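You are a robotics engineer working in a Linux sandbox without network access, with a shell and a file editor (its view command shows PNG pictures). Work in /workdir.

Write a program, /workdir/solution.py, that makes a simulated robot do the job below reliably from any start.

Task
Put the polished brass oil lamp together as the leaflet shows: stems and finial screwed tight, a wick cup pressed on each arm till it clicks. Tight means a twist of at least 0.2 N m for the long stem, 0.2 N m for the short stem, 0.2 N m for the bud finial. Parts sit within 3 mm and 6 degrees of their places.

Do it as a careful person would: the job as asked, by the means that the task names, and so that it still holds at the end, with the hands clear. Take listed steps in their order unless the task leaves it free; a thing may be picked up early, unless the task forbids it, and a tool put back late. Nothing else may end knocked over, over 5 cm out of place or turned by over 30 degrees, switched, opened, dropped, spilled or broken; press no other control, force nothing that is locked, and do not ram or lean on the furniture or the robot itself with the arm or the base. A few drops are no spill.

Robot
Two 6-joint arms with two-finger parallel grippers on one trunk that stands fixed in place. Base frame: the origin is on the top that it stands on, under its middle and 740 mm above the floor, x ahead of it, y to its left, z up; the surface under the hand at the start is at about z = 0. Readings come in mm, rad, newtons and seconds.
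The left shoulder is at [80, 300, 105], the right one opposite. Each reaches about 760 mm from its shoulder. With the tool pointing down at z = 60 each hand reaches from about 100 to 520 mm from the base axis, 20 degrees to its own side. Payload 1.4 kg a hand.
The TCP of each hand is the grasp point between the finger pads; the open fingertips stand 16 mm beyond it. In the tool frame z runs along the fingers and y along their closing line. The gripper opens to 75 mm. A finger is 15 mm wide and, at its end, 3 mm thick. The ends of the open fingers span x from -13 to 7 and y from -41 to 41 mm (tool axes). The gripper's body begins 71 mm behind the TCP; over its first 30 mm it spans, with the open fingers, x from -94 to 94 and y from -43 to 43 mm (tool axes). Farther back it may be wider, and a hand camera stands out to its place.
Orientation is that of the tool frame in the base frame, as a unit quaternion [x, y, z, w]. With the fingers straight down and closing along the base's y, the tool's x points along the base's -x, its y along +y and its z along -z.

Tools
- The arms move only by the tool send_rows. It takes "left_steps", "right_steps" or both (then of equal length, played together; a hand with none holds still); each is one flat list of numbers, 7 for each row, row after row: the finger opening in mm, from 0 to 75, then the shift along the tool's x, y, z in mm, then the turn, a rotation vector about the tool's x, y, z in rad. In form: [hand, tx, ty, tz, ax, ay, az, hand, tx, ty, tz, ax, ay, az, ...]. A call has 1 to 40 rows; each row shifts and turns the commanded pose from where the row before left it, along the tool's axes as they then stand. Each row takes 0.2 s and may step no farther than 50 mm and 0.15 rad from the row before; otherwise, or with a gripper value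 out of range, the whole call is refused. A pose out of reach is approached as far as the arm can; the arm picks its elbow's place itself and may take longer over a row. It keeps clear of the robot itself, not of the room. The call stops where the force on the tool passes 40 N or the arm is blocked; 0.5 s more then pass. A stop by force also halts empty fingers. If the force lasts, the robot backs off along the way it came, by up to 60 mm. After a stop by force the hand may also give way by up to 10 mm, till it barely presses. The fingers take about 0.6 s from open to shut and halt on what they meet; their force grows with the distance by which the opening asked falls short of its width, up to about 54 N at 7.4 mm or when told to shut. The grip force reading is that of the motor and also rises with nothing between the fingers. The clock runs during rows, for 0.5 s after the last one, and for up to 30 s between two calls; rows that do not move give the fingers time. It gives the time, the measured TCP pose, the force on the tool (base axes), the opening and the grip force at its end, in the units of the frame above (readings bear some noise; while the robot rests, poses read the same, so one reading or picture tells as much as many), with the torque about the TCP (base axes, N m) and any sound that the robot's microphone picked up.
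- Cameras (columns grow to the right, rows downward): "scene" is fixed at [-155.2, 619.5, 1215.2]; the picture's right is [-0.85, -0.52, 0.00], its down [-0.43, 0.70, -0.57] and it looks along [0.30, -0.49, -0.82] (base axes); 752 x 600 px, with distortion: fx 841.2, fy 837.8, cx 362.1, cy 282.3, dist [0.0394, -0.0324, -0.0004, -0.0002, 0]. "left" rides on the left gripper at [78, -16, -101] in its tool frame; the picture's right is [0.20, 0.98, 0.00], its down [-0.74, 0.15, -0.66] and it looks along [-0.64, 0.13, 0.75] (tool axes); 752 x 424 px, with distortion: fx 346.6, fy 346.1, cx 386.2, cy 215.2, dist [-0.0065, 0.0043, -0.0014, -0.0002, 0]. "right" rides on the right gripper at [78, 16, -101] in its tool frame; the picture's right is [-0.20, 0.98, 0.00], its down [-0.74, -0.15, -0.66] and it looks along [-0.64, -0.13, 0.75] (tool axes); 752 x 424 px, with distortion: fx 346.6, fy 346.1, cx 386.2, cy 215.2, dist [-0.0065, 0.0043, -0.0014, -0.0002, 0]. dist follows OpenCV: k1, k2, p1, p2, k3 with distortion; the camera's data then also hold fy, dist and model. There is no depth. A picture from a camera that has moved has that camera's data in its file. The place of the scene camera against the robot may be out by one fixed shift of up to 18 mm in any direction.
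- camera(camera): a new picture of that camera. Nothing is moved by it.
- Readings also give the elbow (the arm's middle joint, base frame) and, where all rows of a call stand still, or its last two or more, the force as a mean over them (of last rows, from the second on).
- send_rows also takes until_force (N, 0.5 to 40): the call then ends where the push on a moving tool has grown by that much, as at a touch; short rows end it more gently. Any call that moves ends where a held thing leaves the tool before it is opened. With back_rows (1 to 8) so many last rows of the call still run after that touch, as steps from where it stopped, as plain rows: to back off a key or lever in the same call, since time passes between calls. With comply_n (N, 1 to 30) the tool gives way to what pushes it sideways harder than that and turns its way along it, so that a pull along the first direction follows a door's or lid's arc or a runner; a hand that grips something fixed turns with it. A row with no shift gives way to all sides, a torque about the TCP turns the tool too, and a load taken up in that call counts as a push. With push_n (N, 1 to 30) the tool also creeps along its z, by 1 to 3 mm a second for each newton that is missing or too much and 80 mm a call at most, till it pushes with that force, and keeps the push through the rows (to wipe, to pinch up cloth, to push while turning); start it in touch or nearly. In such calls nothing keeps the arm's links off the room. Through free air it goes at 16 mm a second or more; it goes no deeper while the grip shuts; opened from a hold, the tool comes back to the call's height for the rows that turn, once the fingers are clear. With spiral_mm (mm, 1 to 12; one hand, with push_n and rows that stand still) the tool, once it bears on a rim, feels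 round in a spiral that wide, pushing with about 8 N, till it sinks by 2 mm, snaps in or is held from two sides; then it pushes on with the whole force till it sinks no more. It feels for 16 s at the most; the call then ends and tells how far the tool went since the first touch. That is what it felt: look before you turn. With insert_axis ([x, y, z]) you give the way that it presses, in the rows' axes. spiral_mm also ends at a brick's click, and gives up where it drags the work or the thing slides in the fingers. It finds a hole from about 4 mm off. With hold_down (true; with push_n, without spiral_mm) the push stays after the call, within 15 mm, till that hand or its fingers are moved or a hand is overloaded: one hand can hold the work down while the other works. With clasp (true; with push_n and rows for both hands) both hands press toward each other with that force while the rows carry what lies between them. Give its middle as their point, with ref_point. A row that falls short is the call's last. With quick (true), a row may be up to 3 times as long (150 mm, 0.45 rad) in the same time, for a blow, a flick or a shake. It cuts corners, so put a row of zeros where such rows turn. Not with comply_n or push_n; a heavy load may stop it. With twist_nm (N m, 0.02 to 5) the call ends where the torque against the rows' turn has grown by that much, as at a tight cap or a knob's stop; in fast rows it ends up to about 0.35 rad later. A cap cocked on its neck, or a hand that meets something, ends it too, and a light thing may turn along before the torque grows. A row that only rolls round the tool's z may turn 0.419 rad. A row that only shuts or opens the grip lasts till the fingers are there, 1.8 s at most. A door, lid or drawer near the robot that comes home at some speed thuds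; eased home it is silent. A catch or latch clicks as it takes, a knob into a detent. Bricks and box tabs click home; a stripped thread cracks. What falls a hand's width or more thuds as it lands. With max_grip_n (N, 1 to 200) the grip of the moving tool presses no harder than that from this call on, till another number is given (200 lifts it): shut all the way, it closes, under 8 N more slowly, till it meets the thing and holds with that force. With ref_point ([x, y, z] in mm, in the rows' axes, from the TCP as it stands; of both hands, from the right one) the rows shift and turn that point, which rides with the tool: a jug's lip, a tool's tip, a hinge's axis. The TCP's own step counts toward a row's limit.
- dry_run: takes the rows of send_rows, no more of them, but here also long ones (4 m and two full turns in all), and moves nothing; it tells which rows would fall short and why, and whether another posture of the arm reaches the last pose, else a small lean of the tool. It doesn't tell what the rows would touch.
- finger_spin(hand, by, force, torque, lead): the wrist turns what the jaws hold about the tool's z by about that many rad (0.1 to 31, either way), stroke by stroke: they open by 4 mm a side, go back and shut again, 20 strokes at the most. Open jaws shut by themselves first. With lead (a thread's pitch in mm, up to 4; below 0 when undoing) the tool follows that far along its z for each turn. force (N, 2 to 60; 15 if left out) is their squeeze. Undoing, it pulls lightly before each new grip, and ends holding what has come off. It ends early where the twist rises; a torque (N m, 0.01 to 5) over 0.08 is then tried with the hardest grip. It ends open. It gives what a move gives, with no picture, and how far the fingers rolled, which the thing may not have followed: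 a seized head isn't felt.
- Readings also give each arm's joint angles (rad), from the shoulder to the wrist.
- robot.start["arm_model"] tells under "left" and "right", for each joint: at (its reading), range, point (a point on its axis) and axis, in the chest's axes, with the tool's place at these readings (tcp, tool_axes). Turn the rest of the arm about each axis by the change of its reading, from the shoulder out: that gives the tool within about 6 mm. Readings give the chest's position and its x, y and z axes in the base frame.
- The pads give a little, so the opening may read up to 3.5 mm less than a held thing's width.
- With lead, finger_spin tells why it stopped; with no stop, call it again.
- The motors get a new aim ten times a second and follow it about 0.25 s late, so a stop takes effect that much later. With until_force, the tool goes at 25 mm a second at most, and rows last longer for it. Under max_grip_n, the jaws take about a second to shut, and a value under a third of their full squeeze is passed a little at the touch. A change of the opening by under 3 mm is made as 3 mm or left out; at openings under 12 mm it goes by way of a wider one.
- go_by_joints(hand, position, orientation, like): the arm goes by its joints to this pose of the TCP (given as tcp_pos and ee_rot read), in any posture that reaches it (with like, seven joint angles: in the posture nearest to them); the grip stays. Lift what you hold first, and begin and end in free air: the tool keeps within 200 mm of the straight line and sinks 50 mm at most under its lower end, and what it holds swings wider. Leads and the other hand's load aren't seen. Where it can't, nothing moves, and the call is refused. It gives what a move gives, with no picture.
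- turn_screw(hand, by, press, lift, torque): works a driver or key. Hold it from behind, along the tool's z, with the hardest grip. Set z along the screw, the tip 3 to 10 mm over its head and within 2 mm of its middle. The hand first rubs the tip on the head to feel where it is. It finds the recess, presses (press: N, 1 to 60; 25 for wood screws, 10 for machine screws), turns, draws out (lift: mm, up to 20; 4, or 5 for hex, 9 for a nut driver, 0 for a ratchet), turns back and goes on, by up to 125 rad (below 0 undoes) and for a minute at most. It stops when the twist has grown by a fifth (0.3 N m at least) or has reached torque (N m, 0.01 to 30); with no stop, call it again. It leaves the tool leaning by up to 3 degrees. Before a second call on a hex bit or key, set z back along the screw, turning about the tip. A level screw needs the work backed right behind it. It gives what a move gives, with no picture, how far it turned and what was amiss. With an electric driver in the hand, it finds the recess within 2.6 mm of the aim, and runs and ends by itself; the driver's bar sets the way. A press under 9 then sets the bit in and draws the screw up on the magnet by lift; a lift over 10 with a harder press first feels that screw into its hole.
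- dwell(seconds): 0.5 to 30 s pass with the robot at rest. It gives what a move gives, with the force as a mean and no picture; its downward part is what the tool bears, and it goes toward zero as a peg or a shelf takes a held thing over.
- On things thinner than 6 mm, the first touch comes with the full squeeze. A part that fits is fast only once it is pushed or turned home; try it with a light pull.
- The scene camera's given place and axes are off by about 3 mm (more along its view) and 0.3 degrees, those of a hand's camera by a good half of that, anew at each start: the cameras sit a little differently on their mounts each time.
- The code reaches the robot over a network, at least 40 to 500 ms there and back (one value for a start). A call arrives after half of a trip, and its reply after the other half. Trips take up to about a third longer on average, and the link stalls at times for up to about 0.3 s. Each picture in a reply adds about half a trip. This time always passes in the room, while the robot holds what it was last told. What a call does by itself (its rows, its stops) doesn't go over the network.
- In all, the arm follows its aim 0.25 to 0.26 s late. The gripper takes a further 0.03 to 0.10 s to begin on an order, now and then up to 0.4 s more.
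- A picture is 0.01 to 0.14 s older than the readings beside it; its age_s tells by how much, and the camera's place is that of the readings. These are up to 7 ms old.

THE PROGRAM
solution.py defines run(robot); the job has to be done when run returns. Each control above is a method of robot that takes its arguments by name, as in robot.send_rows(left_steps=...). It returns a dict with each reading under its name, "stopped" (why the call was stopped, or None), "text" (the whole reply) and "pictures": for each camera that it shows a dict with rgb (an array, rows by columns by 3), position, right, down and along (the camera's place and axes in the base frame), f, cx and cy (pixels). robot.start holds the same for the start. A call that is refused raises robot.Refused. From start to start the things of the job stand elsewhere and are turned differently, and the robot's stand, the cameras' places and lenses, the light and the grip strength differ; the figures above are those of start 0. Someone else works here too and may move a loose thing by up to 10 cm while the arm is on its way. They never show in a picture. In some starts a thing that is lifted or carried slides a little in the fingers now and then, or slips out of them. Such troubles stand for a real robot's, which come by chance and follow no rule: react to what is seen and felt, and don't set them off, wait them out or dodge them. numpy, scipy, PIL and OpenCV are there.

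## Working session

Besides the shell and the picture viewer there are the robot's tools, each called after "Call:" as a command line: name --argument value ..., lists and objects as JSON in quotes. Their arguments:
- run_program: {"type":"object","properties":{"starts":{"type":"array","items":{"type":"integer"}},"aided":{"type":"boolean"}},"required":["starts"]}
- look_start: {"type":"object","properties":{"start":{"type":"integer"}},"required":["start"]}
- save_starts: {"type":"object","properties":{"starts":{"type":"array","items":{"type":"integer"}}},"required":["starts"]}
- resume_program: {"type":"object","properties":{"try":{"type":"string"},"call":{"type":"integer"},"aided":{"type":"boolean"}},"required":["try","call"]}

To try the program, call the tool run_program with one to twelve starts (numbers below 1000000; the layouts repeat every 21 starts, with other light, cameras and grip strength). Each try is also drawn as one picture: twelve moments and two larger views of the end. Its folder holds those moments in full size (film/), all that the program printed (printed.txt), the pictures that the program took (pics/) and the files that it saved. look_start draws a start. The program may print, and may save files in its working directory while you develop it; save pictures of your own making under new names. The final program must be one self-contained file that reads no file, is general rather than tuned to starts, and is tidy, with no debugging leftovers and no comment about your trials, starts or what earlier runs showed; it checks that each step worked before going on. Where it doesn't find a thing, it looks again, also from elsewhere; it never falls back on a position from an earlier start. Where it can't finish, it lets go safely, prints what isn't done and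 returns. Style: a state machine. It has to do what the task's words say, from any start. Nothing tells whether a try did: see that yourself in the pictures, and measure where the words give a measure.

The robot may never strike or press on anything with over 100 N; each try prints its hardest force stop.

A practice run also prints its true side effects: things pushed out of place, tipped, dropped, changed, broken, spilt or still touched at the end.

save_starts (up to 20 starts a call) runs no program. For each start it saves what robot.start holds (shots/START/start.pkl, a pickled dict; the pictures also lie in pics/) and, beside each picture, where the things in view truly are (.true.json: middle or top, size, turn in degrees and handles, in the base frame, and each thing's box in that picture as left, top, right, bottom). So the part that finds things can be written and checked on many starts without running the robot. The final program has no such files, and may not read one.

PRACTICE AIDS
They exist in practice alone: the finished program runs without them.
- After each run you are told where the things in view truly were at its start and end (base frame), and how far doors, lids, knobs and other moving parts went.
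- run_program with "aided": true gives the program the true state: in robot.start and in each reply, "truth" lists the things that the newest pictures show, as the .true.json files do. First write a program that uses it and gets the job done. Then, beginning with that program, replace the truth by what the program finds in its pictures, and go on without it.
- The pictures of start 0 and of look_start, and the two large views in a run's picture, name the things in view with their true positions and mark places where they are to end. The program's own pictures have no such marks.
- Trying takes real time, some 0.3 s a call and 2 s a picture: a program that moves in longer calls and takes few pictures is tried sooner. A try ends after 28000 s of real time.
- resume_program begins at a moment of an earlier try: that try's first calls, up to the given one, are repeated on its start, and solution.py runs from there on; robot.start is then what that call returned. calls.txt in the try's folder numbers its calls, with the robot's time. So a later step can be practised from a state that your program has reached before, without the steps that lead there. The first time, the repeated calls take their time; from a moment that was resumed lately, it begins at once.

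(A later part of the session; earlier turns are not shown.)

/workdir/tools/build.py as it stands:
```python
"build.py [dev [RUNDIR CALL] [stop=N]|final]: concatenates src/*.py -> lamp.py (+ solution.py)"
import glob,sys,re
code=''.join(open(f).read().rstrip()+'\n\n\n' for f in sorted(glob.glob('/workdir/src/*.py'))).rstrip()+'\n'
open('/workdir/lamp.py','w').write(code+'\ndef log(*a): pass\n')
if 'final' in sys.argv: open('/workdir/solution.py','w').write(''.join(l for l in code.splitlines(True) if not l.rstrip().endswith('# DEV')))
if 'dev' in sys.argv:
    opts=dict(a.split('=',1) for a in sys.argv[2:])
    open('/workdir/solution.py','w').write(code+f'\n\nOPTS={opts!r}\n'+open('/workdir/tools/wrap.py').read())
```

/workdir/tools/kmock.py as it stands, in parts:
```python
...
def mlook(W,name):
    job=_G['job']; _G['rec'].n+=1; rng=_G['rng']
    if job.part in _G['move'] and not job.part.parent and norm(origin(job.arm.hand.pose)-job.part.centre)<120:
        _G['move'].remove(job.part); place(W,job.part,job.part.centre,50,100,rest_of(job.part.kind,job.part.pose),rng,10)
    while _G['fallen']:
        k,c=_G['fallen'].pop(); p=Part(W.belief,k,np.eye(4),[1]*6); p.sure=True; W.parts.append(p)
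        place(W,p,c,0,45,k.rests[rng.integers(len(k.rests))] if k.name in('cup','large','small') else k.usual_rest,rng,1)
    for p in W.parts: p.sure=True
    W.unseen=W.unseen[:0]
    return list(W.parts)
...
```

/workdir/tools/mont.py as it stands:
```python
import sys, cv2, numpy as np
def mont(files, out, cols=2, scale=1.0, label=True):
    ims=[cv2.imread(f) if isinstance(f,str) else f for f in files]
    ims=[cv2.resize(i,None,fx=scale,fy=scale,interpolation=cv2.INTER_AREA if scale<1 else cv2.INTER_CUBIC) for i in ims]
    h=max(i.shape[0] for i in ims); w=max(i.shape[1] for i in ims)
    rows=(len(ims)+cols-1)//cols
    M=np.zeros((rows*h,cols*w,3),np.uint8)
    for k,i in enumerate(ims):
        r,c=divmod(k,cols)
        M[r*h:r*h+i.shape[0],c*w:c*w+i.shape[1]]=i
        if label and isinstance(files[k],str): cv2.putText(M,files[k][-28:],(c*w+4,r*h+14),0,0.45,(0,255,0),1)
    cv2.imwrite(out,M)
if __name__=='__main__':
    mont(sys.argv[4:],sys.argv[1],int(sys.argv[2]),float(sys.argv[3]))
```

```bash
cd /workdir
python tools/build.py dev calls=1800 && rm -rf /tmp/src031 && cp -r src /tmp/src031 && (nohup nice -n 19 python tools/kmock.py 35 105 3 3 > /tmp/km2.txt 2>&1 &)
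```

```text
(no output)
```

Call:
run_program --starts '[2,3,4,5,6,7,8,10,12,13,14,20]' --aided true

```text
start 2: the program ran to its end; ended at 1747 s after 1136 calls; force stops 0; side effects: none; picture: runs/031_start2/film.png
truly, at the start (base frame, mm): lamp foot middle [479.0, 106.0, 46.0], turned 100.0 degrees; wide drip dish middle [339.0, 482.0, 10.0], turned 94.0 degrees; large bead middle [239.0, 57.0, 14.0], turned -60.0 degrees; five-armed ring middle [434.0, -151.0, 12.0], turned -87.0 degrees; small bead middle [359.0, 147.0, 10.0], turned 5.0 degrees; small star dish middle [515.0, 455.0, 11.0], turned -167.0 degrees; long stem middle [328.0, 46.0, 14.0], turned 87.0 degrees; short stem middle [419.0, 275.0, 13.0], turned 49.0 degrees; bud finial middle [262.0, -28.0, 13.0], turned 152.0 degrees; wick cup middle [225.0, 130.0, 11.0], turned -169.0 degrees; wick cup middle [395.0, -293.0, 11.0], turned -125.0 degrees; wick cup middle [296.0, -160.0, 11.0], turned -34.0 degrees; wick cup middle [480.0, -267.0, 11.0], turned -10.0 degrees; wick cup middle [438.0, -21.0, 11.0], turned 82.0 degrees; leaflet middle [696.0, 73.0, 133.0], turned -92.0 degrees
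truly, at the end (base frame, mm): lamp foot middle [264.0, 5.0, 46.0], turned 139.0 degrees; wide drip dish middle [264.0, 5.0, 44.0], turned 9.0 degrees; large bead middle [263.0, 5.0, 68.0], turned -69.0 degrees; five-armed ring middle [261.0, -1.0, 144.0], turned -19.0 degrees; small bead middle [264.0, 5.0, 166.0], turned -21.0 degrees; small star dish middle [263.0, 5.0, 225.0], turned 128.0 degrees; long stem middle [264.0, 5.0, 133.0], turned 81.0 degrees; short stem middle [264.0, 5.0, 210.0], turned 120.0 degrees; bud finial middle [264.0, 5.0, 263.0], turned -86.0 degrees; wick cup middle [243.0, 70.0, 157.0], turned -142.0 degrees; wick cup middle [318.0, -35.0, 157.0], turned 40.0 degrees; wick cup middle [242.0, -59.0, 157.0], turned -29.0 degrees; wick cup middle [319.0, 45.0, 157.0], turned 46.0 degrees; wick cup middle [196.0, 6.0, 157.0], turned -22.0 degrees
161 slide_foot: the foot is not where it was seen
left 0 calls 1136 cpu 100 wall 2482

start 3: the program ran to its end; ended at 1743 s after 1146 calls; force stops 0; side effects: none; picture: runs/031_start3/film.png
truly, at the start (base frame, mm): lamp foot middle [379.0, 219.0, 46.0], turned 177.0 degrees; wide drip dish middle [132.0, 494.0, 10.0], turned 88.0 degrees; large bead middle [242.0, 375.0, 14.0], turned 75.0 degrees; five-armed ring middle [454.0, -9.0, 12.0], turned 100.0 degrees; small bead middle [368.0, 357.0, 10.0], turned 23.0 degrees; small star dish middle [302.0, 520.0, 11.0], turned 119.0 degrees; long stem middle [493.0, 383.0, 14.0], turned -122.0 degrees; short stem middle [529.0, 519.0, 13.0], turned 161.0 degrees; bud finial middle [184.0, -150.0, 13.0], turned -123.0 degrees; wick cup middle [296.0, -21.0, 11.0], turned 5.0 degrees; wick cup middle [404.0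, -186.0, 11.0], turned -117.0 degrees; wick cup middle [492.0, -279.0, 11.0], turned -76.0 degrees; wick cup middle [364.0, -249.0, 11.0], turned -15.0 degrees; leaflet middle [662.0, 242.0, 133.0], turned -93.0 degrees
truly, at the end (base frame, mm): lamp foot middle [262.0, 9.0, 46.0], turned 140.0 degrees; wide drip dish middle [262.0, 8.0, 44.0], turned 36.0 degrees; large bead middle [261.0, 9.0, 68.0], turned -88.0 degrees; five-armed ring middle [267.0, 12.0, 144.0], turned 116.0 degrees; small bead middle [262.0, 9.0, 166.0], turned -67.0 degrees; small star dish middle [261.0, 8.0, 225.0], turned 40.0 degrees; long stem middle [262.0, 9.0, 133.0], turned 117.0 degrees; short stem middle [262.0, 9.0, 210.0], turned 93.0 degrees; bud finial middle [262.0, 9.0, 263.0], turned -113.0 degrees; wick cup middle [252.0, 76.0, 157.0], turned -94.0 degrees; wick cup middle [308.0, -40.0, 157.0], turned -37.0 degrees; wick cup middle [229.0, -51.0, 157.0], turned -122.0 degrees; wick cup middle [322.0, 38.0, 157.0], turned -172.0 degrees; wick cup middle [194.0, 21.0, 157.0], turned 47.0 degrees
75 slide_foot: the foot is not where it was seen
left 0 calls 1146 cpu 107 wall 2476

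start 4: the program ran to its end; ended at 1686 s after 1062 calls; force stops 0; side effects: none; picture: runs/031_start4/film.png
truly, at the start (base frame, mm): lamp foot middle [502.0, 339.0, 46.0], turned 136.0 degrees; wide drip dish middle [480.0, 593.0, 10.0], turned 132.0 degrees; large bead middle [455.0, 84.0, 14.0], turned 147.0 degrees; five-armed ring middle [266.0, -256.0, 12.0], turned -129.0 degrees; small bead middle [643.0, 359.0, 10.0], turned 120.0 degrees; small star dish middle [696.0, 503.0, 11.0], turned -104.0 degrees; long stem middle [683.0, 244.0, 14.0], turned -118.0 degrees; short stem middle [319.0, 303.0, 13.0], turned 48.0 degrees; bud finial middle [417.0, 157.0, 13.0], turned -153.0 degrees; wick cup middle [95.0, 104.0, 11.0], turned -145.0 degrees; wick cup middle [196.0, 8.0, 11.0], turned 3.0 degrees; wick cup middle [317.0, 103.0, 11.0], turned -133.0 degrees; wick cup middle [298.0, 180.0, 11.0], turned -10.0 degrees; leaflet middle [624.0, -57.0, 133.0], turned -135.0 degrees
truly, at the end (base frame, mm): lamp foot middle [264.0, 1.0, 46.0], turned 170.0 degrees; wide drip dish middle [264.0, 1.0, 44.0], turned 44.0 degrees; large bead middle [264.0, 2.0, 68.0], turned 84.0 degrees; five-armed ring middle [262.0, -5.0, 144.0], turned -18.0 degrees; small bead middle [264.0, 2.0, 166.0], turned 48.0 degrees; small star dish middle [264.0, 1.0, 225.0], turned -159.0 degrees; long stem middle [264.0, 1.0, 133.0], turned 80.0 degrees; short stem middle [264.0, 1.0, 210.0], turned 116.0 degrees; bud finial middle [264.0, 1.0, 263.0], turned 119.0 degrees; wick cup middle [244.0, -64.0, 157.0], turned 172.0 degrees; wick cup middle [320.0, -39.0, 157.0], turned 158.0 degrees; wick cup middle [319.0, 41.0, 157.0], turned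 -14.0 degrees; wick cup middle [243.0, 66.0, 157.0], turned -118.0 degrees; wick cup middle [196.0, 1.0, 157.0], turned -5.0 degrees

left 0 calls 1062 cpu 92 wall 2422

start 5: the program ran to its end; ended at 369 s after 177 calls; force stops 0; side effects: none; picture: runs/031_start5/film.png
truly, at the start (base frame, mm): lamp foot middle [298.0, 180.0, 46.0], turned 96.0 degrees; wide drip dish middle [497.0, 510.0, 10.0], turned -87.0 degrees; large bead middle [430.0, 91.0, 14.0], turned 90.0 degrees; five-armed ring middle [300.0, -286.0, 12.0], turned 20.0 degrees; small bead middle [644.0, 192.0, 10.0], turned 96.0 degrees; small star dish middle [433.0, 294.0, 11.0], turned 125.0 degrees; long stem middle [624.0, 321.0, 14.0], turned -86.0 degrees; short stem middle [454.0, -14.0, 13.0], turned -76.0 degrees; bud finial middle [341.0, -69.0, 13.0], turned -167.0 degrees; wick cup middle [146.0, -139.0, 11.0], turned -66.0 degrees; wick cup middle [366.0, 6.0, 11.0], turned -38.0 degrees; wick cup middle [228.0, -61.0, 11.0], turned 97.0 degrees; wick cup middle [77.0, -52.0, 11.0], turned 46.0 degrees; leaflet middle [634.0, -115.0, 133.0], turned -138.0 degrees
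truly, at the end (base frame, mm): lamp foot middle [298.0, 180.0, 46.0], turned 96.0 degrees; wide drip dish middle [497.0, 510.0, 10.0], turned -87.0 degrees; large bead middle [430.0, 91.0, 14.0], turned 90.0 degrees; five-armed ring middle [300.0, -286.0, 12.0], turned 20.0 degrees; small bead middle [644.0, 192.0, 10.0], turned 96.0 degrees; small star dish middle [433.0, 294.0, 11.0], turned 125.0 degrees; long stem middle [624.0, 321.0, 14.0], turned -86.0 degrees; short stem middle [454.0, -14.0, 13.0], turned -76.0 degrees; bud finial middle [341.0, -69.0, 13.0], turned -167.0 degrees; wick cup middle [515.0, 174.0, 11.0], turned -128.0 degrees; wick cup middle [146.0, -139.0, 11.0], turned -66.0 degrees; wick cup middle [516.0, 76.0, 11.0], turned -24.0 degrees; wick cup middle [288.0, -149.0, 11.0], turned 88.0 degrees; wick cup middle [77.0, -52.0, 11.0], turned 46.0 degrees
121 slide_foot: the foot is not where it was seen
128 slide_foot: the foot is not where it was seen
135 slide_foot: the foot is not where it was seen
142 slide_foot: the foot is not where it was seen
149 slide_foot: the foot is not where it was seen
156 slide_foot: the foot is not where it was seen
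163 slide_foot: the foot is not where it was seen
170 slide_foot: the foot is not where it was seen
177 slide_foot: the foot is not where it was seen
left 13 calls 177 cpu 42 wall 390

start 6: the program ran to its end; ended at 2028 s after 1089 calls; force stops 0; side effects: none; picture: runs/031_start6/film.png
truly, at the start (base frame, mm): lamp foot middle [379.0, 196.0, 46.0], turned -8.0 degrees; wide drip dish middle [307.0, 479.0, 10.0], turned 111.0 degrees; large bead middle [527.0, 285.0, 14.0], turned -51.0 degrees; five-armed ring middle [379.0, -21.0, 12.0], turned -92.0 degrees; small bead middle [522.0, 362.0, 10.0], turned -80.0 degrees; small star dish middle [462.0, 476.0, 11.0], turned -115.0 degrees; long stem middle [155.0, 61.0, 14.0], turned -169.0 degrees; short stem middle [166.0, 187.0, 13.0], turned 39.0 degrees; bud finial middle [258.0, 34.0, 13.0], turned -51.0 degrees; wick cup middle [542.0, 72.0, 11.0], turned 64.0 degrees; wick cup middle [255.0, 115.0, 11.0], turned 85.0 degrees; wick cup middle [429.0, -185.0, 11.0], turned 45.0 degrees; wick cup middle [132.0, -66.0, 11.0], turned -70.0 degrees; leaflet middle [692.0, 167.0, 133.0], turned -90.0 degrees
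truly, at the end (base frame, mm): lamp foot middle [281.0, -23.0, 46.0], turned -41.0 degrees; wide drip dish middle [280.0, -24.0, 44.0], turned 10.0 degrees; large bead middle [280.0, -23.0, 68.0], turned -111.0 degrees; five-armed ring middle [274.0, -23.0, 144.0], turned -96.0 degrees; small bead middle [281.0, -23.0, 166.0], turned 177.0 degrees; small star dish middle [281.0, -23.0, 225.0], turned -171.0 degrees; long stem middle [281.0, -23.0, 133.0], turned 127.0 degrees; short stem middle [281.0, -23.0, 210.0], turned 102.0 degrees; bud finial middle [281.0, -23.0, 263.0], turned 146.0 degrees; wick cup middle [266.0, 43.0, 157.0], turned 38.0 degrees; wick cup middle [339.0, 11.0, 157.0], turned -7.0 degrees; wick cup middle [213.0, -16.0, 157.0], turned 63.0 degrees; wick cup middle [331.0, -69.0, 157.0], turned 85.0 degrees; wick cup middle [253.0, -86.0, 157.0], turned -57.0 degrees
912 pick: the wick cup is not where it was seen
971 pick: the fingers did not get round the wick cup
981 pick: the fingers did not get round the wick cup
left 0 calls 1089 cpu 84 wall 2816

start 7: the program ran to its end; ended at 379 s after 167 calls; force stops 0; side effects: none; picture: runs/031_start7/film.png
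truly, at the start (base frame, mm): lamp foot middle [426.0, 113.0, 46.0], turned -173.0 degrees; wide drip dish middle [227.0, 526.0, 10.0], turned -47.0 degrees; large bead middle [235.0, 288.0, 14.0], turned 102.0 degrees; five-armed ring middle [419.0, -130.0, 12.0], turned 110.0 degrees; small bead middle [490.0, 313.0, 10.0], turned 6.0 degrees; small star dish middle [389.0, 351.0, 11.0], turned -37.0 degrees; long stem middle [48.0, 167.0, 14.0], turned 146.0 degrees; short stem middle [168.0, 98.0, 13.0], turned 94.0 degrees; bud finial middle [476.0, -285.0, 13.0], turned 60.0 degrees; wick cup middle [124.0, -96.0, 11.0], turned -18.0 degrees; wick cup middle [222.0, -54.0, 11.0], turned 2.0 degrees; wick cup middle [203.0, 220.0, 11.0], turned 65.0 degrees; wick cup middle [132.0, -231.0, 11.0], turned 41.0 degrees; wick cup middle [145.0, -29.0, 11.0], turned 64.0 degrees; leaflet middle [629.0, 109.0, 133.0], turned -91.0 degrees
truly, at the end (base frame, mm): lamp foot middle [426.0, 113.0, 46.0], turned -173.0 degrees; wide drip dish middle [227.0, 526.0, 10.0], turned -47.0 degrees; large bead middle [235.0, 288.0, 14.0], turned 102.0 degrees; five-armed ring middle [419.0, -130.0, 12.0], turned 110.0 degrees; small bead middle [490.0, 313.0, 10.0], turned 6.0 degrees; small star dish middle [389.0, 351.0, 11.0], turned -37.0 degrees; long stem middle [48.0, 167.0, 14.0], turned 146.0 degrees; short stem middle [314.0, 248.0, 13.0], turned -34.0 degrees; bud finial middle [476.0, -285.0, 13.0], turned 60.0 degrees; wick cup middle [124.0, -96.0, 11.0], turned -18.0 degrees; wick cup middle [266.0, -204.0, 11.0], turned -16.0 degrees; wick cup middle [203.0, 220.0, 11.0], turned 65.0 degrees; wick cup middle [145.0, -29.0, 11.0], turned 64.0 degrees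; leaflet middle [629.0, 109.0, 133.0], turned -91.0 degrees
86 slide_foot: the foot is not where it was seen
95 slide_foot: the foot is not where it was seen
104 slide_foot: the foot is not where it was seen
113 slide_foot: the foot is not where it was seen
122 slide_foot: the foot is not where it was seen
131 slide_foot: the foot is not where it was seen
140 slide_foot: the foot is not where it was seen
149 slide_foot: the foot is not where it was seen
158 slide_foot: the foot is not where it was seen
167 slide_foot: the foot is not where it was seen
left 13 calls 167 cpu 36 wall 377

start 8: the program ran to its end; ended at 242 s after 145 calls; force stops 0; side effects: none; picture: runs/031_start8/film.png
truly, at the start (base frame, mm): lamp foot middle [342.0, -168.0, 46.0], turned 7.0 degrees; wide drip dish middle [307.0, 222.0, 10.0], turned -29.0 degrees; large bead middle [438.0, 49.0, 14.0], turned -153.0 degrees; five-armed ring middle [471.0, -601.0, 12.0], turned 41.0 degrees; small bead middle [115.0, 33.0, 10.0], turned -68.0 degrees; small star dish middle [508.0, -51.0, 11.0], turned -101.0 degrees; long stem middle [527.0, 165.0, 14.0], turned 57.0 degrees; short stem middle [493.0, -229.0, 13.0], turned 114.0 degrees; bud finial middle [483.0, -423.0, 13.0], turned -72.0 degrees; wick cup middle [197.0, -394.0, 11.0], turned -137.0 degrees; wick cup middle [189.0, -512.0, 11.0], turned 146.0 degrees; wick cup middle [109.0, -564.0, 11.0], turned -50.0 degrees; wick cup middle [413.0, -453.0, 11.0], turned -160.0 degrees
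truly, at the end (base frame, mm): lamp foot middle [342.0, -168.0, 46.0], turned 7.0 degrees; wide drip dish middle [307.0, 222.0, 10.0], turned -29.0 degrees; large bead middle [438.0, 49.0, 14.0], turned -153.0 degrees; five-armed ring middle [471.0, -601.0, 12.0], turned 41.0 degrees; small bead middle [115.0, 33.0, 10.0], turned -68.0 degrees; small star dish middle [508.0, -51.0, 11.0], turned -101.0 degrees; long stem middle [527.0, 165.0, 14.0], turned 57.0 degrees; short stem middle [493.0, -229.0, 13.0], turned 114.0 degrees; bud finial middle [483.0, -423.0, 13.0], turned -72.0 degrees; wick cup middle [197.0, -394.0, 11.0], turned -137.0 degrees; wick cup middle [189.0, -512.0, 11.0], turned 146.0 degrees; wick cup middle [109.0, -564.0, 11.0], turned -50.0 degrees; wick cup middle [167.0, -129.0, 11.0], turned -122.0 degrees; wick cup middle [413.0, -453.0, 11.0], turned -160.0 degrees
53 slide_foot: the foot is not where it was seen
82 slide_foot: the foot is not where it was seen
89 slide_foot: the foot is not where it was seen
96 slide_foot: the foot is not where it was seen
103 slide_foot: the foot is not where it was seen
110 slide_foot: the foot is not where it was seen
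117 slide_foot: the foot is not where it was seen
124 slide_foot: the foot is not where it was seen
131 slide_foot: the foot is not where it was seen
138 slide_foot: the foot is not where it was seen
145 slide_foot: the foot is not where it was seen
left 13 calls 145 cpu 31 wall 283

start 10: the program ran to its end; ended at 1735 s after 1111 calls; force stops 0; side effects: none; picture: runs/031_start10/film.png
truly, at the start (base frame, mm): lamp foot middle [436.0, 39.0, 46.0], turned 96.0 degrees; wide drip dish middle [265.0, 383.0, 10.0], turned 92.0 degrees; large bead middle [455.0, 177.0, 14.0], turned -31.0 degrees; five-armed ring middle [447.0, -211.0, 12.0], turned -16.0 degrees; small bead middle [414.0, 259.0, 10.0], turned 132.0 degrees; small star dish middle [467.0, 348.0, 11.0], turned 107.0 degrees; long stem middle [249.0, 110.0, 14.0], turned -155.0 degrees; short stem middle [348.0, 179.0, 13.0], turned 176.0 degrees; wick cup middle [428.0, -79.0, 11.0], turned 4.0 degrees; wick cup middle [222.0, 40.0, 11.0], turned -176.0 degrees; wick cup middle [238.0, -124.0, 11.0], turned 129.0 degrees; wick cup middle [229.0, -41.0, 11.0], turned -75.0 degrees; wick cup middle [254.0, -343.0, 11.0], turned 145.0 degrees; leaflet middle [676.0, 103.0, 133.0], turned -86.0 degrees
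truly, at the end (base frame, mm): lamp foot middle [279.0, -17.0, 46.0], turned 6.0 degrees; wide drip dish middle [279.0, -17.0, 44.0], turned 58.0 degrees; large bead middle [279.0, -16.0, 68.0], turned -165.0 degrees; five-armed ring middle [284.0, -20.0, 144.0], turned 53.0 degrees; small bead middle [280.0, -17.0, 166.0], turned 46.0 degrees; small star dish middle [280.0, -16.0, 225.0], turned 53.0 degrees; long stem middle [279.0, -17.0, 133.0], turned 113.0 degrees; short stem middle [279.0, -17.0, 210.0], turned -138.0 degrees; bud finial middle [279.0, -17.0, 263.0], turned -137.0 degrees; wick cup middle [257.0, -81.0, 157.0], turned -3.0 degrees; wick cup middle [259.0, 48.0, 157.0], turned 153.0 degrees; wick cup middle [333.0, -58.0, 157.0], turned -143.0 degrees; wick cup middle [335.0, 22.0, 157.0], turned -1.0 degrees; wick cup middle [211.0, -15.0, 157.0], turned -118.0 degrees
54 put_down: the wick cup slipped out of the fingers
558 pick: the star dish slipped out of the fingers
575 pick: the star dish slipped out of the fingers
left 0 calls 1111 cpu 104 wall 2482

start 12: the program ran to its end; ended at 2131 s after 1176 calls; force stops 0; side effects: none; picture: runs/031_start12/film.png
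truly, at the start (base frame, mm): lamp foot middle [269.0, 137.0, 46.0], turned 85.0 degrees; wide drip dish middle [382.0, 306.0, 10.0], turned -108.0 degrees; large bead middle [263.0, 4.0, 14.0], turned 4.0 degrees; five-armed ring middle [424.0, -289.0, 12.0], turned 167.0 degrees; small bead middle [334.0, -44.0, 10.0], turned 14.0 degrees; small star dish middle [550.0, 308.0, 11.0], turned -69.0 degrees; short stem middle [417.0, -39.0, 13.0], turned -29.0 degrees; bud finial middle [270.0, -84.0, 13.0], turned 68.0 degrees; wick cup middle [445.0, -147.0, 11.0], turned -174.0 degrees; wick cup middle [292.0, -297.0, 11.0], turned -3.0 degrees; wick cup middle [200.0, -333.0, 11.0], turned 164.0 degrees; wick cup middle [411.0, 121.0, 11.0], turned 3.0 degrees; wick cup middle [117.0, -51.0, 11.0], turned 156.0 degrees; leaflet middle [682.0, -39.0, 133.0], turned -86.0 degrees
truly, at the end (base frame, mm): lamp foot middle [261.0, 2.0, 46.0], turned 147.0 degrees; wide drip dish middle [260.0, 2.0, 44.0], turned -166.0 degrees; large bead middle [261.0, 2.0, 68.0], turned 48.0 degrees; five-armed ring middle [254.0, 2.0, 144.0], turned -87.0 degrees; small bead middle [260.0, 2.0, 166.0], turned 67.0 degrees; small star dish middle [260.0, 3.0, 225.0], turned -157.0 degrees; long stem middle [261.0, 2.0, 133.0], turned 105.0 degrees; short stem middle [261.0, 2.0, 210.0], turned 130.0 degrees; bud finial middle [261.0, 2.0, 263.0], turned -78.0 degrees; wick cup middle [193.0, 0.0, 157.0], turned -129.0 degrees; wick cup middle [317.0, -35.0, 157.0], turned 81.0 degrees; wick cup middle [314.0, 45.0, 157.0], turned 153.0 degrees; wick cup middle [237.0, 66.0, 157.0], turned -39.0 degrees; wick cup middle [243.0, -63.0, 157.0], turned 125.0 degrees

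left 0 calls 1176 cpu 101 wall 2750

start 13: the program ran to its end; ended at 1915 s after 1023 calls; force stops 0; side effects: none; picture: runs/031_start13/film.png
truly, at the start (base frame, mm): lamp foot middle [372.0, 107.0, 46.0], turned 179.0 degrees; wide drip dish middle [249.0, 444.0, 10.0], turned 103.0 degrees; large bead middle [548.0, 346.0, 14.0], turned 87.0 degrees; five-armed ring middle [459.0, -197.0, 12.0], turned -102.0 degrees; small bead middle [224.0, 236.0, 10.0], turned 105.0 degrees; small star dish middle [465.0, 505.0, 11.0], turned -34.0 degrees; long stem middle [516.0, 160.0, 14.0], turned -3.0 degrees; short stem middle [473.0, 351.0, 13.0], turned -142.0 degrees; bud finial middle [552.0, 1.0, 13.0], turned -66.0 degrees; wick cup middle [405.0, 265.0, 11.0], turned 110.0 degrees; wick cup middle [206.0, 158.0, 11.0], turned 79.0 degrees; wick cup middle [272.0, -44.0, 11.0], turned -51.0 degrees; wick cup middle [453.0, -394.0, 11.0], turned 78.0 degrees; leaflet middle [697.0, 109.0, 133.0], turned -90.0 degrees
truly, at the end (base frame, mm): lamp foot middle [282.0, 1.0, 46.0], turned 172.0 degrees; wide drip dish middle [282.0, 1.0, 44.0], turned -31.0 degrees; large bead middle [282.0, 1.0, 68.0], turned -43.0 degrees; five-armed ring middle [275.0, 1.0, 144.0], turned -90.0 degrees; small bead middle [282.0, 1.0, 166.0], turned 80.0 degrees; small star dish middle [281.0, 1.0, 225.0], turned -88.0 degrees; long stem middle [282.0, 1.0, 133.0], turned 111.0 degrees; short stem middle [282.0, 1.0, 210.0], turned 112.0 degrees; bud finial middle [282.0, 1.0, 263.0], turned -147.0 degrees; wick cup middle [336.0, 41.0, 157.0], turned 13.0 degrees; wick cup middle [260.0, 65.0, 157.0], turned 112.0 degrees; wick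 cup middle [261.0, -64.0, 157.0], turned -114.0 degrees; wick cup middle [337.0, -39.0, 157.0], turned -162.0 degrees; wick cup middle [213.0, 0.0, 157.0], turned -70.0 degrees
604 pick: the bud finial slipped out of the fingers
left 0 calls 1023 cpu 88 wall 2575

start 14: the program ran to its end; ended at 2015 s after 1314 calls; force stops 0; side effects: none; picture: runs/031_start14/film.png
truly, at the start (base frame, mm): lamp foot middle [343.0, 29.0, 46.0], turned -1.0 degrees; wide drip dish middle [203.0, 415.0, 10.0], turned -46.0 degrees; large bead middle [406.0, 179.0, 14.0], turned -177.0 degrees; five-armed ring middle [367.0, -201.0, 12.0], turned -29.0 degrees; small bead middle [340.0, 191.0, 10.0], turned 112.0 degrees; small star dish middle [405.0, 289.0, 11.0], turned 71.0 degrees; long stem middle [335.0, 527.0, 14.0], turned -100.0 degrees; short stem middle [475.0, 54.0, 13.0], turned 50.0 degrees; bud finial middle [544.0, -318.0, 13.0], turned 84.0 degrees; wick cup middle [552.0, -143.0, 11.0], turned -15.0 degrees; wick cup middle [293.0, -367.0, 11.0], turned -33.0 degrees; wick cup middle [176.0, -92.0, 11.0], turned 107.0 degrees; wick cup middle [513.0, -16.0, 11.0], turned 154.0 degrees; wick cup middle [241.0, 201.0, 11.0], turned 104.0 degrees; leaflet middle [664.0, 143.0, 133.0], turned -88.0 degrees
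truly, at the end (base frame, mm): lamp foot middle [281.0, -5.0, 46.0], turned -33.0 degrees; wide drip dish middle [281.0, -4.0, 44.0], turned -78.0 degrees; large bead middle [282.0, -4.0, 68.0], turned 118.0 degrees; five-armed ring middle [279.0, -11.0, 144.0], turned -22.0 degrees; small bead middle [281.0, -5.0, 166.0], turned 81.0 degrees; small star dish middle [281.0, -5.0, 225.0], turned -12.0 degrees; long stem middle [281.0, -5.0, 133.0], turned 90.0 degrees; short stem middle [281.0, -5.0, 210.0], turned 117.0 degrees; bud finial middle [281.0, -5.0, 263.0], turned -113.0 degrees; wick cup middle [333.0, -49.0, 157.0], turned 88.0 degrees; wick cup middle [339.0, 31.0, 157.0], turned -84.0 degrees; wick cup middle [255.0, -68.0, 157.0], turned 138.0 degrees; wick cup middle [213.0, 0.0, 157.0], turned 161.0 degrees; wick cup middle [265.0, 61.0, 157.0], turned 119.0 degrees
72 slide_foot: the foot is not where it was seen
95 pick: the drip dish is not where it was seen
619 fit: the star dish does not go on
725 fit: the star dish does not go on
1208 pick: the fingers did not get round the wick cup
1217 pick: the fingers did not get round the wick cup
1313 Not done: the points of the star dish are out of line with the arms
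left 0 calls 1314 cpu 111 wall 2920

start 20: the program ran to its end; ended at 1604 s after 1082 calls; force stops 0; side effects: none; picture: runs/031_start20/film.png
truly, at the start (base frame, mm): lamp foot middle [394.0, 117.0, 46.0], turned 26.0 degrees; wide drip dish middle [395.0, 438.0, 10.0], turned -132.0 degrees; large bead middle [703.0, 197.0, 14.0], turned 157.0 degrees; five-armed ring middle [289.0, -120.0, 12.0], turned -133.0 degrees; small bead middle [614.0, 398.0, 10.0], turned -104.0 degrees; small star dish middle [661.0, 306.0, 11.0], turned 125.0 degrees; long stem middle [497.0, 280.0, 14.0], turned 66.0 degrees; short stem middle [493.0, -7.0, 13.0], turned -137.0 degrees; bud finial middle [-18.0, -104.0, 13.0], turned -156.0 degrees; wick cup middle [86.0, -136.0, 11.0], turned -40.0 degrees; wick cup middle [90.0, 117.0, 11.0], turned -134.0 degrees; wick cup middle [343.0, 296.0, 11.0], turned 167.0 degrees; wick cup middle [120.0, 49.0, 11.0], turned -30.0 degrees; wick cup middle [163.0, -276.0, 11.0], turned 0.0 degrees; leaflet middle [654.0, -98.0, 133.0], turned -136.0 degrees
truly, at the end (base frame, mm): lamp foot middle [268.0, 9.0, 46.0], turned 24.0 degrees; wide drip dish middle [268.0, 8.0, 44.0], turned 147.0 degrees; large bead middle [267.0, 9.0, 68.0], turned 9.0 degrees; five-armed ring middle [267.0, 15.0, 144.0], turned -165.0 degrees; small bead middle [268.0, 9.0, 166.0], turned 172.0 degrees; small star dish middle [267.0, 8.0, 225.0], turned 51.0 degrees; long stem middle [268.0, 9.0, 133.0], turned 128.0 degrees; short stem middle [268.0, 9.0, 210.0], turned 94.0 degrees; bud finial middle [268.0, 9.0, 263.0], turned -106.0 degrees; wick cup middle [201.0, 12.0, 157.0], turned 46.0 degrees; wick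 cup middle [244.0, -55.0, 157.0], turned 176.0 degrees; wick cup middle [326.0, 45.0, 157.0], turned 107.0 degrees; wick cup middle [251.0, 74.0, 157.0], turned -2.0 degrees; wick cup middle [321.0, -35.0, 157.0], turned -48.0 degrees
309 pick: the five-armed ring slipped out of the fingers
left 0 calls 1082 cpu 93 wall 2351
```

```bash
cd /workdir
tools/tr 31.8 76 96; python tools/st.py 31.8 85 86 87 88; cat /tmp/km2.txt | grep -v " OK "; wc -l /tmp/km2.txt
```

```text
 76 look s n=11 | cup 0.00/0.0 err [-1.5 1. -0.3] tilt 0/0
 76 STATE slide_foot cup t=
 79 look l n=5 | cup 0.00/0.0 err [-1.6 1. -0.3] tilt 0/0
 80 look s n=11 | cup 0.00/0.0 err [-1.6 1. -0.3] tilt 0/0
 82 look l n=5 | cup 0.85/0.8 err [-1.3 1.2 -0.3] tilt 0/0
 82 PRINT slide_foot: the foot is not where it was seen
 82 STATE recover cup t=
 83 STATE choose cup t=167.4
 83 STATE make_room cup t=167.4
 84 look s n=10 | cup 0.00/0.0 err [-1.4 1.2 -0.3] tilt 0/0
 84 STATE slide_foot cup t=
 86 look l n=5 | cup 0.00/0.0 err [-1.4 1.2 -0.3] tilt 0/0
 87 look s n=11 | cup 0.00/0.0 err [-1.4 1.1 -0.3] tilt 0/0
 89 look l n=5 | cup 0.89/0.8 err [-0.6 1.3 -0.4] tilt 0/0
 89 PRINT slide_foot: the foot is not where it was seen
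 89 STATE recover cup t=
 90 STATE choose cup t=175.8
 90 STATE make_room cup t=175.8
 91 look s n=10 | cup 0.00/0.0 err [-0.6 1.3 -0.4] tilt 0/0
 91 STATE slide_foot cup t=
 93 look l n=5 | cup 0.00/0.0 err [-0.6 1.2 -0.3] tilt 0/0
 94 look s n=11 | cup 0.00/0.0 err [-0.7 1.2 -0.3] tilt 0/0
 96 look l n=5 | cup 0.87/0.8 err [-0.9 1. -0.4] tilt 0/0
 96 PRINT slide_foot: the foot is not where it was seen
 96 STATE recover cup t=
35 FAIL 12 ('large', array([459., 242.,  14.]), 0) puts 0 cpu 6 {'pick: the large bead cannot be gripped where it lies': 9}
36 FAIL 9 ('small', array([369., 329.,  15.]), 90) puts 0 cpu 9 {'pick: the small bead cannot be gripped where it lies': 9}
37 FAIL 9 ('small', array([367., 171.,  10.]), 0) puts 4 cpu 27 {'pick: the small bead cannot be gripped where it lies': 7}
38 FAIL 5 ('cup', array([148.,  50.,  11.]), 0) puts 3 cpu 24 {'pick: the wick cup cannot be gripped where it lies': 6}
40 FAIL 12 ('large', array([409., 346.,  20.]), 90) puts 1 cpu 6 {'pick: the large bead cannot be gripped where it lies': 8}
41 FAIL 2 ('cup', array([ 21., -81.,  11.]), 180) puts 3 cpu 18 {'pick: the wick cup cannot be gripped where it lies': 5}
42 FAIL 7 ('star', array([347., 131.,  11.]), 0) puts 0 cpu 6 {'pick: the star dish cannot be gripped where it lies': 9}
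43 FAIL 2 ('cup', array([478.,  69.,  11.]), 180) puts 1 cpu 13 {'pick: the wick cup cannot be gripped where it lies': 5}
44 FAIL 13 ('dish', array([362., 546.,  10.]), 0) puts 5 cpu 11 {'pick: the drip dish cannot be gripped where it lies': 9}
46 FAIL 13 ('cup', array([291.,  91.,  11.]), 0) puts 3 cpu 7 {'pick: the wick cup cannot be gripped where it lies': 8}
47 FAIL 6 ('finial', array([335., -97.,  13.]), 94) puts 5 cpu 21 {'pick: the bud finial cannot be gripped where it lies': 6}
48 FAIL 2 ('cup', array([ 416., -138.,   11.]), 180) puts 3 cpu 16 {'pick: the wick cup cannot be gripped where it lies': 5}
49 FAIL 13 ('dish', array([223., 515.,  10.]), 0) puts 1 cpu 6 {'pick: the drip dish cannot be gripped where it lies': 10}
50 FAIL 9 ('small', array([111., -82.,  10.]), 0) puts 0 cpu 9 {'pick: the small bead cannot be gripped where it lies': 8}
51 FAIL 10 ('ring', array([ 428., -257.,   12.]), 0) puts 2 cpu 11 {'pick: the five-armed ring cannot be gripped where it lies': 8}
52 FAIL 6 ('finial', array([ 125., -152.,   13.]), 94) puts 3 cpu 15 {'pick: the bud finial cannot be gripped where it lies': 7}
53 FAIL 10 ('ring', array([ 496., -251.,   12.]), 0) puts 2 cpu 10 {'pick: the five-armed ring cannot be gripped where it lies': 10}
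54 FAIL 1 ('cup', array([ 224., -276.,   18.]), 90) puts 5 cpu 29 {'pick: the wick cup cannot be gripped where it lies': 5}
55 FAIL 9 ('small', array([254.,  91.,  10.]), 0) puts 2 cpu 12 {'pick: the small bead cannot be gripped where it lies': 9}
56 FAIL 10 ('ring', array([ 342., -216.,   12.]), 0) puts 1 cpu 7 {'pick: the five-armed ring cannot be gripped where it lies': 10}
57 FAIL 2 ('cup', array([ 242., -211.,   15.]), 58) puts 1 cpu 23 {'pick: the wick cup cannot be gripped where it lies': 6}
58 FAIL 11 ('long', array([329., 170.,  13.]), 92) puts 2 cpu 12 {'pick: the long stem cannot be gripped where it lies': 7}
59 FAIL 13 ('dish', array([168., 421.,  10.]), 0) puts 1 cpu 6 {'pick: the drip dish cannot be gripped where it lies': 10}
60 FAIL 9 ('small', array([334.,  88.,  15.]), 90) puts 2 cpu 9 {'pick: the small bead cannot be gripped where it lies': 7}
61 FAIL 12 ('large', array([435., 330.,  14.]), 0) puts 2 cpu 7 {'pick: the large bead cannot be gripped where it lies': 9}
62 FAIL 8 ('short', array([484.,  22.,  13.]), 92) puts 1 cpu 4 {'pick: the short stem cannot be gripped where it lies': 9}
64 FAIL 12 ('large', array([206., 131.,  20.]), 90) puts 1 cpu 5 {'pick: the large bead cannot be gripped where it lies': 9}
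65 FAIL 13 ('cup', array([366., -23.,  15.]), 58) puts 4 cpu 10 {'pick: the wick cup cannot be gripped where it lies': 5}
66 FAIL 1 ('cup', array([ 310., -177.,   11.]), 180) puts 5 cpu 25 {'pick: the wick cup cannot be gripped where it lies': 5}
67 FAIL 13 ('cup', array([280., 161.,  11.]), 0) puts 3 cpu 7 {'pick: the wick cup cannot be gripped where it lies': 7}
68 FAIL 10 ('ring', array([ 293., -237.,   12.]), 0) puts 2 cpu 8 {'pick: the five-armed ring cannot be gripped where it lies': 8}
69 FAIL 2 ('cup', array([243.,  74.,  15.]), 58) puts 3 cpu 17 {'pick: the wick cup cannot be gripped where it lies': 5}
70 FAIL 10 ('ring', array([ 388., -210.,   12.]), 0) puts 2 cpu 9 {'pick: the five-armed ring cannot be gripped where it lies': 9}
71 FAIL 1 ('cup', array([ 320., -219.,   11.]), 180) puts 2 cpu 22 {'pick: the wick cup cannot be gripped where it lies': 5}
72 FAIL 12 ('large', array([412., 169.,  20.]), 90) puts 1 cpu 7 {'pick: the large bead cannot be gripped where it lies': 8}
73 FAIL 10 ('ring', array([ 439., -214.,   12.]), 0) puts 3 cpu 10 {'pick: the five-armed ring cannot be gripped where it lies': 9}
74 FAIL 11 ('long', array([523., 357.,  13.]), 92) puts 1 cpu 8 {'pick: the long stem cannot be gripped where it lies': 9}
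75 FAIL 13 ('finial', array([302., -44.,  13.]), 94) puts 2 cpu 7 {'pick: the bud finial cannot be gripped where it lies': 8}
76 FAIL 13 ('dish', array([276., 493.,  10.]), 0) puts 1 cpu 5 {'pick: the drip dish cannot be gripped where it lies': 10}
77 FAIL 10 ('ring', array([ 385., -169.,   12.]), 0) puts 1 cpu 7 {'pick: the five-armed ring cannot be gripped where it lies': 9}
78 FAIL 3 ('cup', array([ 216., -107.,   11.]), 0) puts 1 cpu 15 {'pick: the wick cup cannot be gripped where it lies': 5}
79 FAIL 10 ('ring', array([ 472., -231.,   12.]), 0) puts 3 cpu 14 {'pick: the five-armed ring cannot be gripped where it lies': 7}
80 FAIL 9 ('small', array([232.,  94.,  15.]), 90) puts 2 cpu 10 {'pick: the small bead cannot be gripped where it lies': 9}
81 FAIL 9 ('small', array([336., 419.,  15.]), 90) puts 2 cpu 7 {'pick: the small bead cannot be gripped where it lies': 8}
82 FAIL 9 ('small', array([371., 148.,  10.]), 0) puts 2 cpu 9 {'pick: the small bead cannot be gripped where it lies': 8}
83 FAIL 8 ('short', array([501.,  24.,  13.]), 92) puts 2 cpu 5 {'pick: the short stem cannot be gripped where it lies': 7}
84 FAIL 10 ('ring', array([ 458., -239.,   12.]), 0) puts 1 cpu 8 {'pick: the five-armed ring cannot be gripped where it lies': 9}
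85 FAIL 2 ('cup', array([81., 77., 11.]), 0) puts 1 cpu 13 {'pick: the wick cup cannot be gripped where it lies': 5}
87 FAIL 13 ('dish', array([381., 136.,  10.]), 0) puts 2 cpu 8 {'pick: the drip dish cannot be gripped where it lies': 10}
89 FAIL 13 ('dish', array([472., 516.,  10.]), 0) puts 2 cpu 7 {'pick: the drip dish cannot be gripped where it lies': 9}
90 FAIL 12 ('large', array([539., 303.,  20.]), 90) puts 3 cpu 8 {'pick: the large bead cannot be gripped where it lies': 9}
91 FAIL 13 ('cup', array([207., -56.,  11.]), 180) puts 0 cpu 3 {'pick: the wick cup cannot be gripped where it lies': 10}
92 FAIL 8 ('short', array([ 439., -136.,   13.]), 92) puts 0 cpu 6 {'pick: the short stem cannot be gripped where it lies': 10}
93 FAIL 7 ('star', array([535., 268.,  11.]), 0) puts 1 cpu 12 {'pick: the star dish cannot be gripped where it lies': 8}
94 FAIL 8 ('short', array([415., 219.,  13.]), 92) puts 2 cpu 12 {'pick: the short stem cannot be gripped where it lies': 7}
95 FAIL 5 ('cup', array([ 304., -125.,   11.]), 0) puts 2 cpu 14 {'pick: the wick cup cannot be gripped where it lies': 7}
96 FAIL 13 ('dish', array([357., 332.,  10.]), 0) puts 4 cpu 12 {'pick: the drip dish cannot be gripped where it lies': 8}
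97 FAIL 10 ('ring', array([ 434., -198.,   12.]), 0) puts 3 cpu 14 {'pick: the five-armed ring cannot be gripped where it lies': 9}
98 FAIL 1 ('cup', array([385., -33.,  15.]), 58) puts 0 cpu 11 {'pick: the wick cup cannot be gripped where it lies': 5}
99 FAIL 11 ('long', array([335.,  54.,  13.]), 92) puts 1 cpu 9 {'pick: the long stem cannot be gripped where it lies': 9}
100 FAIL 11 ('long', array([514., 116.,  13.]), 92) puts 4 cpu 13 {'pick: the long stem cannot be gripped where it lies': 7}
101 FAIL 9 ('small', array([252.,  99.,  15.]), 90) puts 2 cpu 12 {'pick: the small bead cannot be gripped where it lies': 8}
102 FAIL 7 ('star', array([567., 466.,  11.]), 0) puts 2 cpu 8 {'pick: the star dish cannot be gripped where it lies': 9}
103 FAIL 9 ('small', array([477., 324.,  10.]), 0) puts 2 cpu 8 {'pick: the small bead cannot be gripped where it lies': 9}
104 FAIL 8 ('short', array([475., -51.,  13.]), 92) puts 2 cpu 6 {'pick: the short stem cannot be gripped where it lies': 7}
70 /tmp/km2.txt
```

```bash
cd /workdir && sed -i 's/    W.unseen=W.unseen\[:0\]/    W.unseen=W.unseen[:0]; W.leads=[]/' tools/kmock.py && (nohup nice -n 19 python tools/kmock.py 34 105 3 3 > /tmp/km2.txt 2>&1 &) ; tools/tr 31.8 84 89 f; tools/tr 31.7 80 86 f; tools/tr 31.5 116 121 f; tools/tr 31.2 155 170 f
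```

```text
 84 look s n=10 | cup 0.00/0.0 err [-1.4 1.2 -0.3] tilt 0/0 | foot 0.75/0.2 err [-1. 0.9 -0.7] tilt 0/0
 84 STATE slide_foot cup t=
 86 look l n=5 | cup 0.00/0.0 err [-1.4 1.2 -0.3] tilt 0/0 | foot 0.84/0.1 err [-1. 0.9 -0.7] tilt 0/0
 87 look s n=11 | cup 0.00/0.0 err [-1.4 1.1 -0.3] tilt 0/0 | foot 0.75/0.2 err [0.2 1.7 -0.7] tilt 0/0
 89 look l n=5 | cup 0.89/0.8 err [-0.6 1.3 -0.4] tilt 0/0 | foot 0.65/1.0 err [-0.8 1. -0.7] tilt 0/0
 89 PRINT slide_foot: the foot is not where it was seen
 89 STATE recover cup t=
 82 look l n=1 | cup 0.00/0.0 err [-0.6 2.6 -0.4] tilt 0/0 | foot 0.92/0.1 err [1.4 3.2 -0.7] tilt 0/0
 83 look s n=11 | cup 0.23/0.4 err [-0.6 2.6 -0.4] tilt 0/0 | foot 1.00/0.8 err [1.6 3.9 -0.7] tilt 0/0
 86 look r n=5 | cup 0.00/0.0 err [-0.6 2.6 -0.4] tilt 0/0 | foot 0.73/0.8 err [1.6 3.3 -0.8] tilt 0/0
 86 PRINT slide_foot: the foot is not where it was seen
 86 STATE recover cup t=
 118 look r n=4 | cup 0.00/0.0 err [1.7 -2. -0.3] tilt 0/0 | foot 0.88/0.1 err [1. -1.3 -0.8] tilt 0/0
 119 look s n=6 | cup 0.00/0.0 err [1.7 -2. -0.3] tilt 0/0 | foot 0.52/0.7 err [1. -1.3 -0.8] tilt 0/0
 121 look r n=5 | cup 0.00/0.0 err [1.7 -2.1 -0.3] tilt 0/0 | foot 0.61/0.9 err [1.8 -0.1 -0.9] tilt 0/0
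 121 PRINT slide_foot: the foot is not where it was seen
 121 STATE recover cup t=
 157 look l n=0 | finial 0.00/0.0 err [9.2 1.1 -0. ] tilt 94/93 | foot 0.92/0.1 err [10.5 2.2 -0.4] tilt 0/0
 158 look s n=9 | finial 0.96/0.3 err [9.4 0.9 -0.3] tilt 94/93 | foot 0.73/1.0 err [11. 2.9 -0.3] tilt 0/0
 161 look r n=5 | finial 0.00/0.0 err [9.4 0.9 -0.3] tilt 94/93 | foot 0.65/0.8 err [10.6 2.5 -0.4] tilt 0/0
 161 PRINT slide_foot: the foot is not where it was seen
 161 STATE recover finial t=
 162 STATE choose finial t=264.2
 162 STATE make_room finial t=264.2
 163 look s n=12 | finial 0.00/0.0 err [9.5 0.9 -0.3] tilt 94/93 | foot 0.00/0.1 err [10.7 2.6 -0.4] tilt 0/0
 163 STATE slide_foot finial t=
 166 look l n=1 | finial 0.00/0.0 err [9.4 0.9 -0.3] tilt 94/93 | foot 0.90/0.1 err [10.5 2.2 -0.4] tilt 0/0
 168 look l n=1 | finial 0.00/0.0 err [9.4 0.9 -0.3] tilt 94/93 | foot 0.73/0.2 err [10.4 2.1 -0.4] tilt 0/0
```

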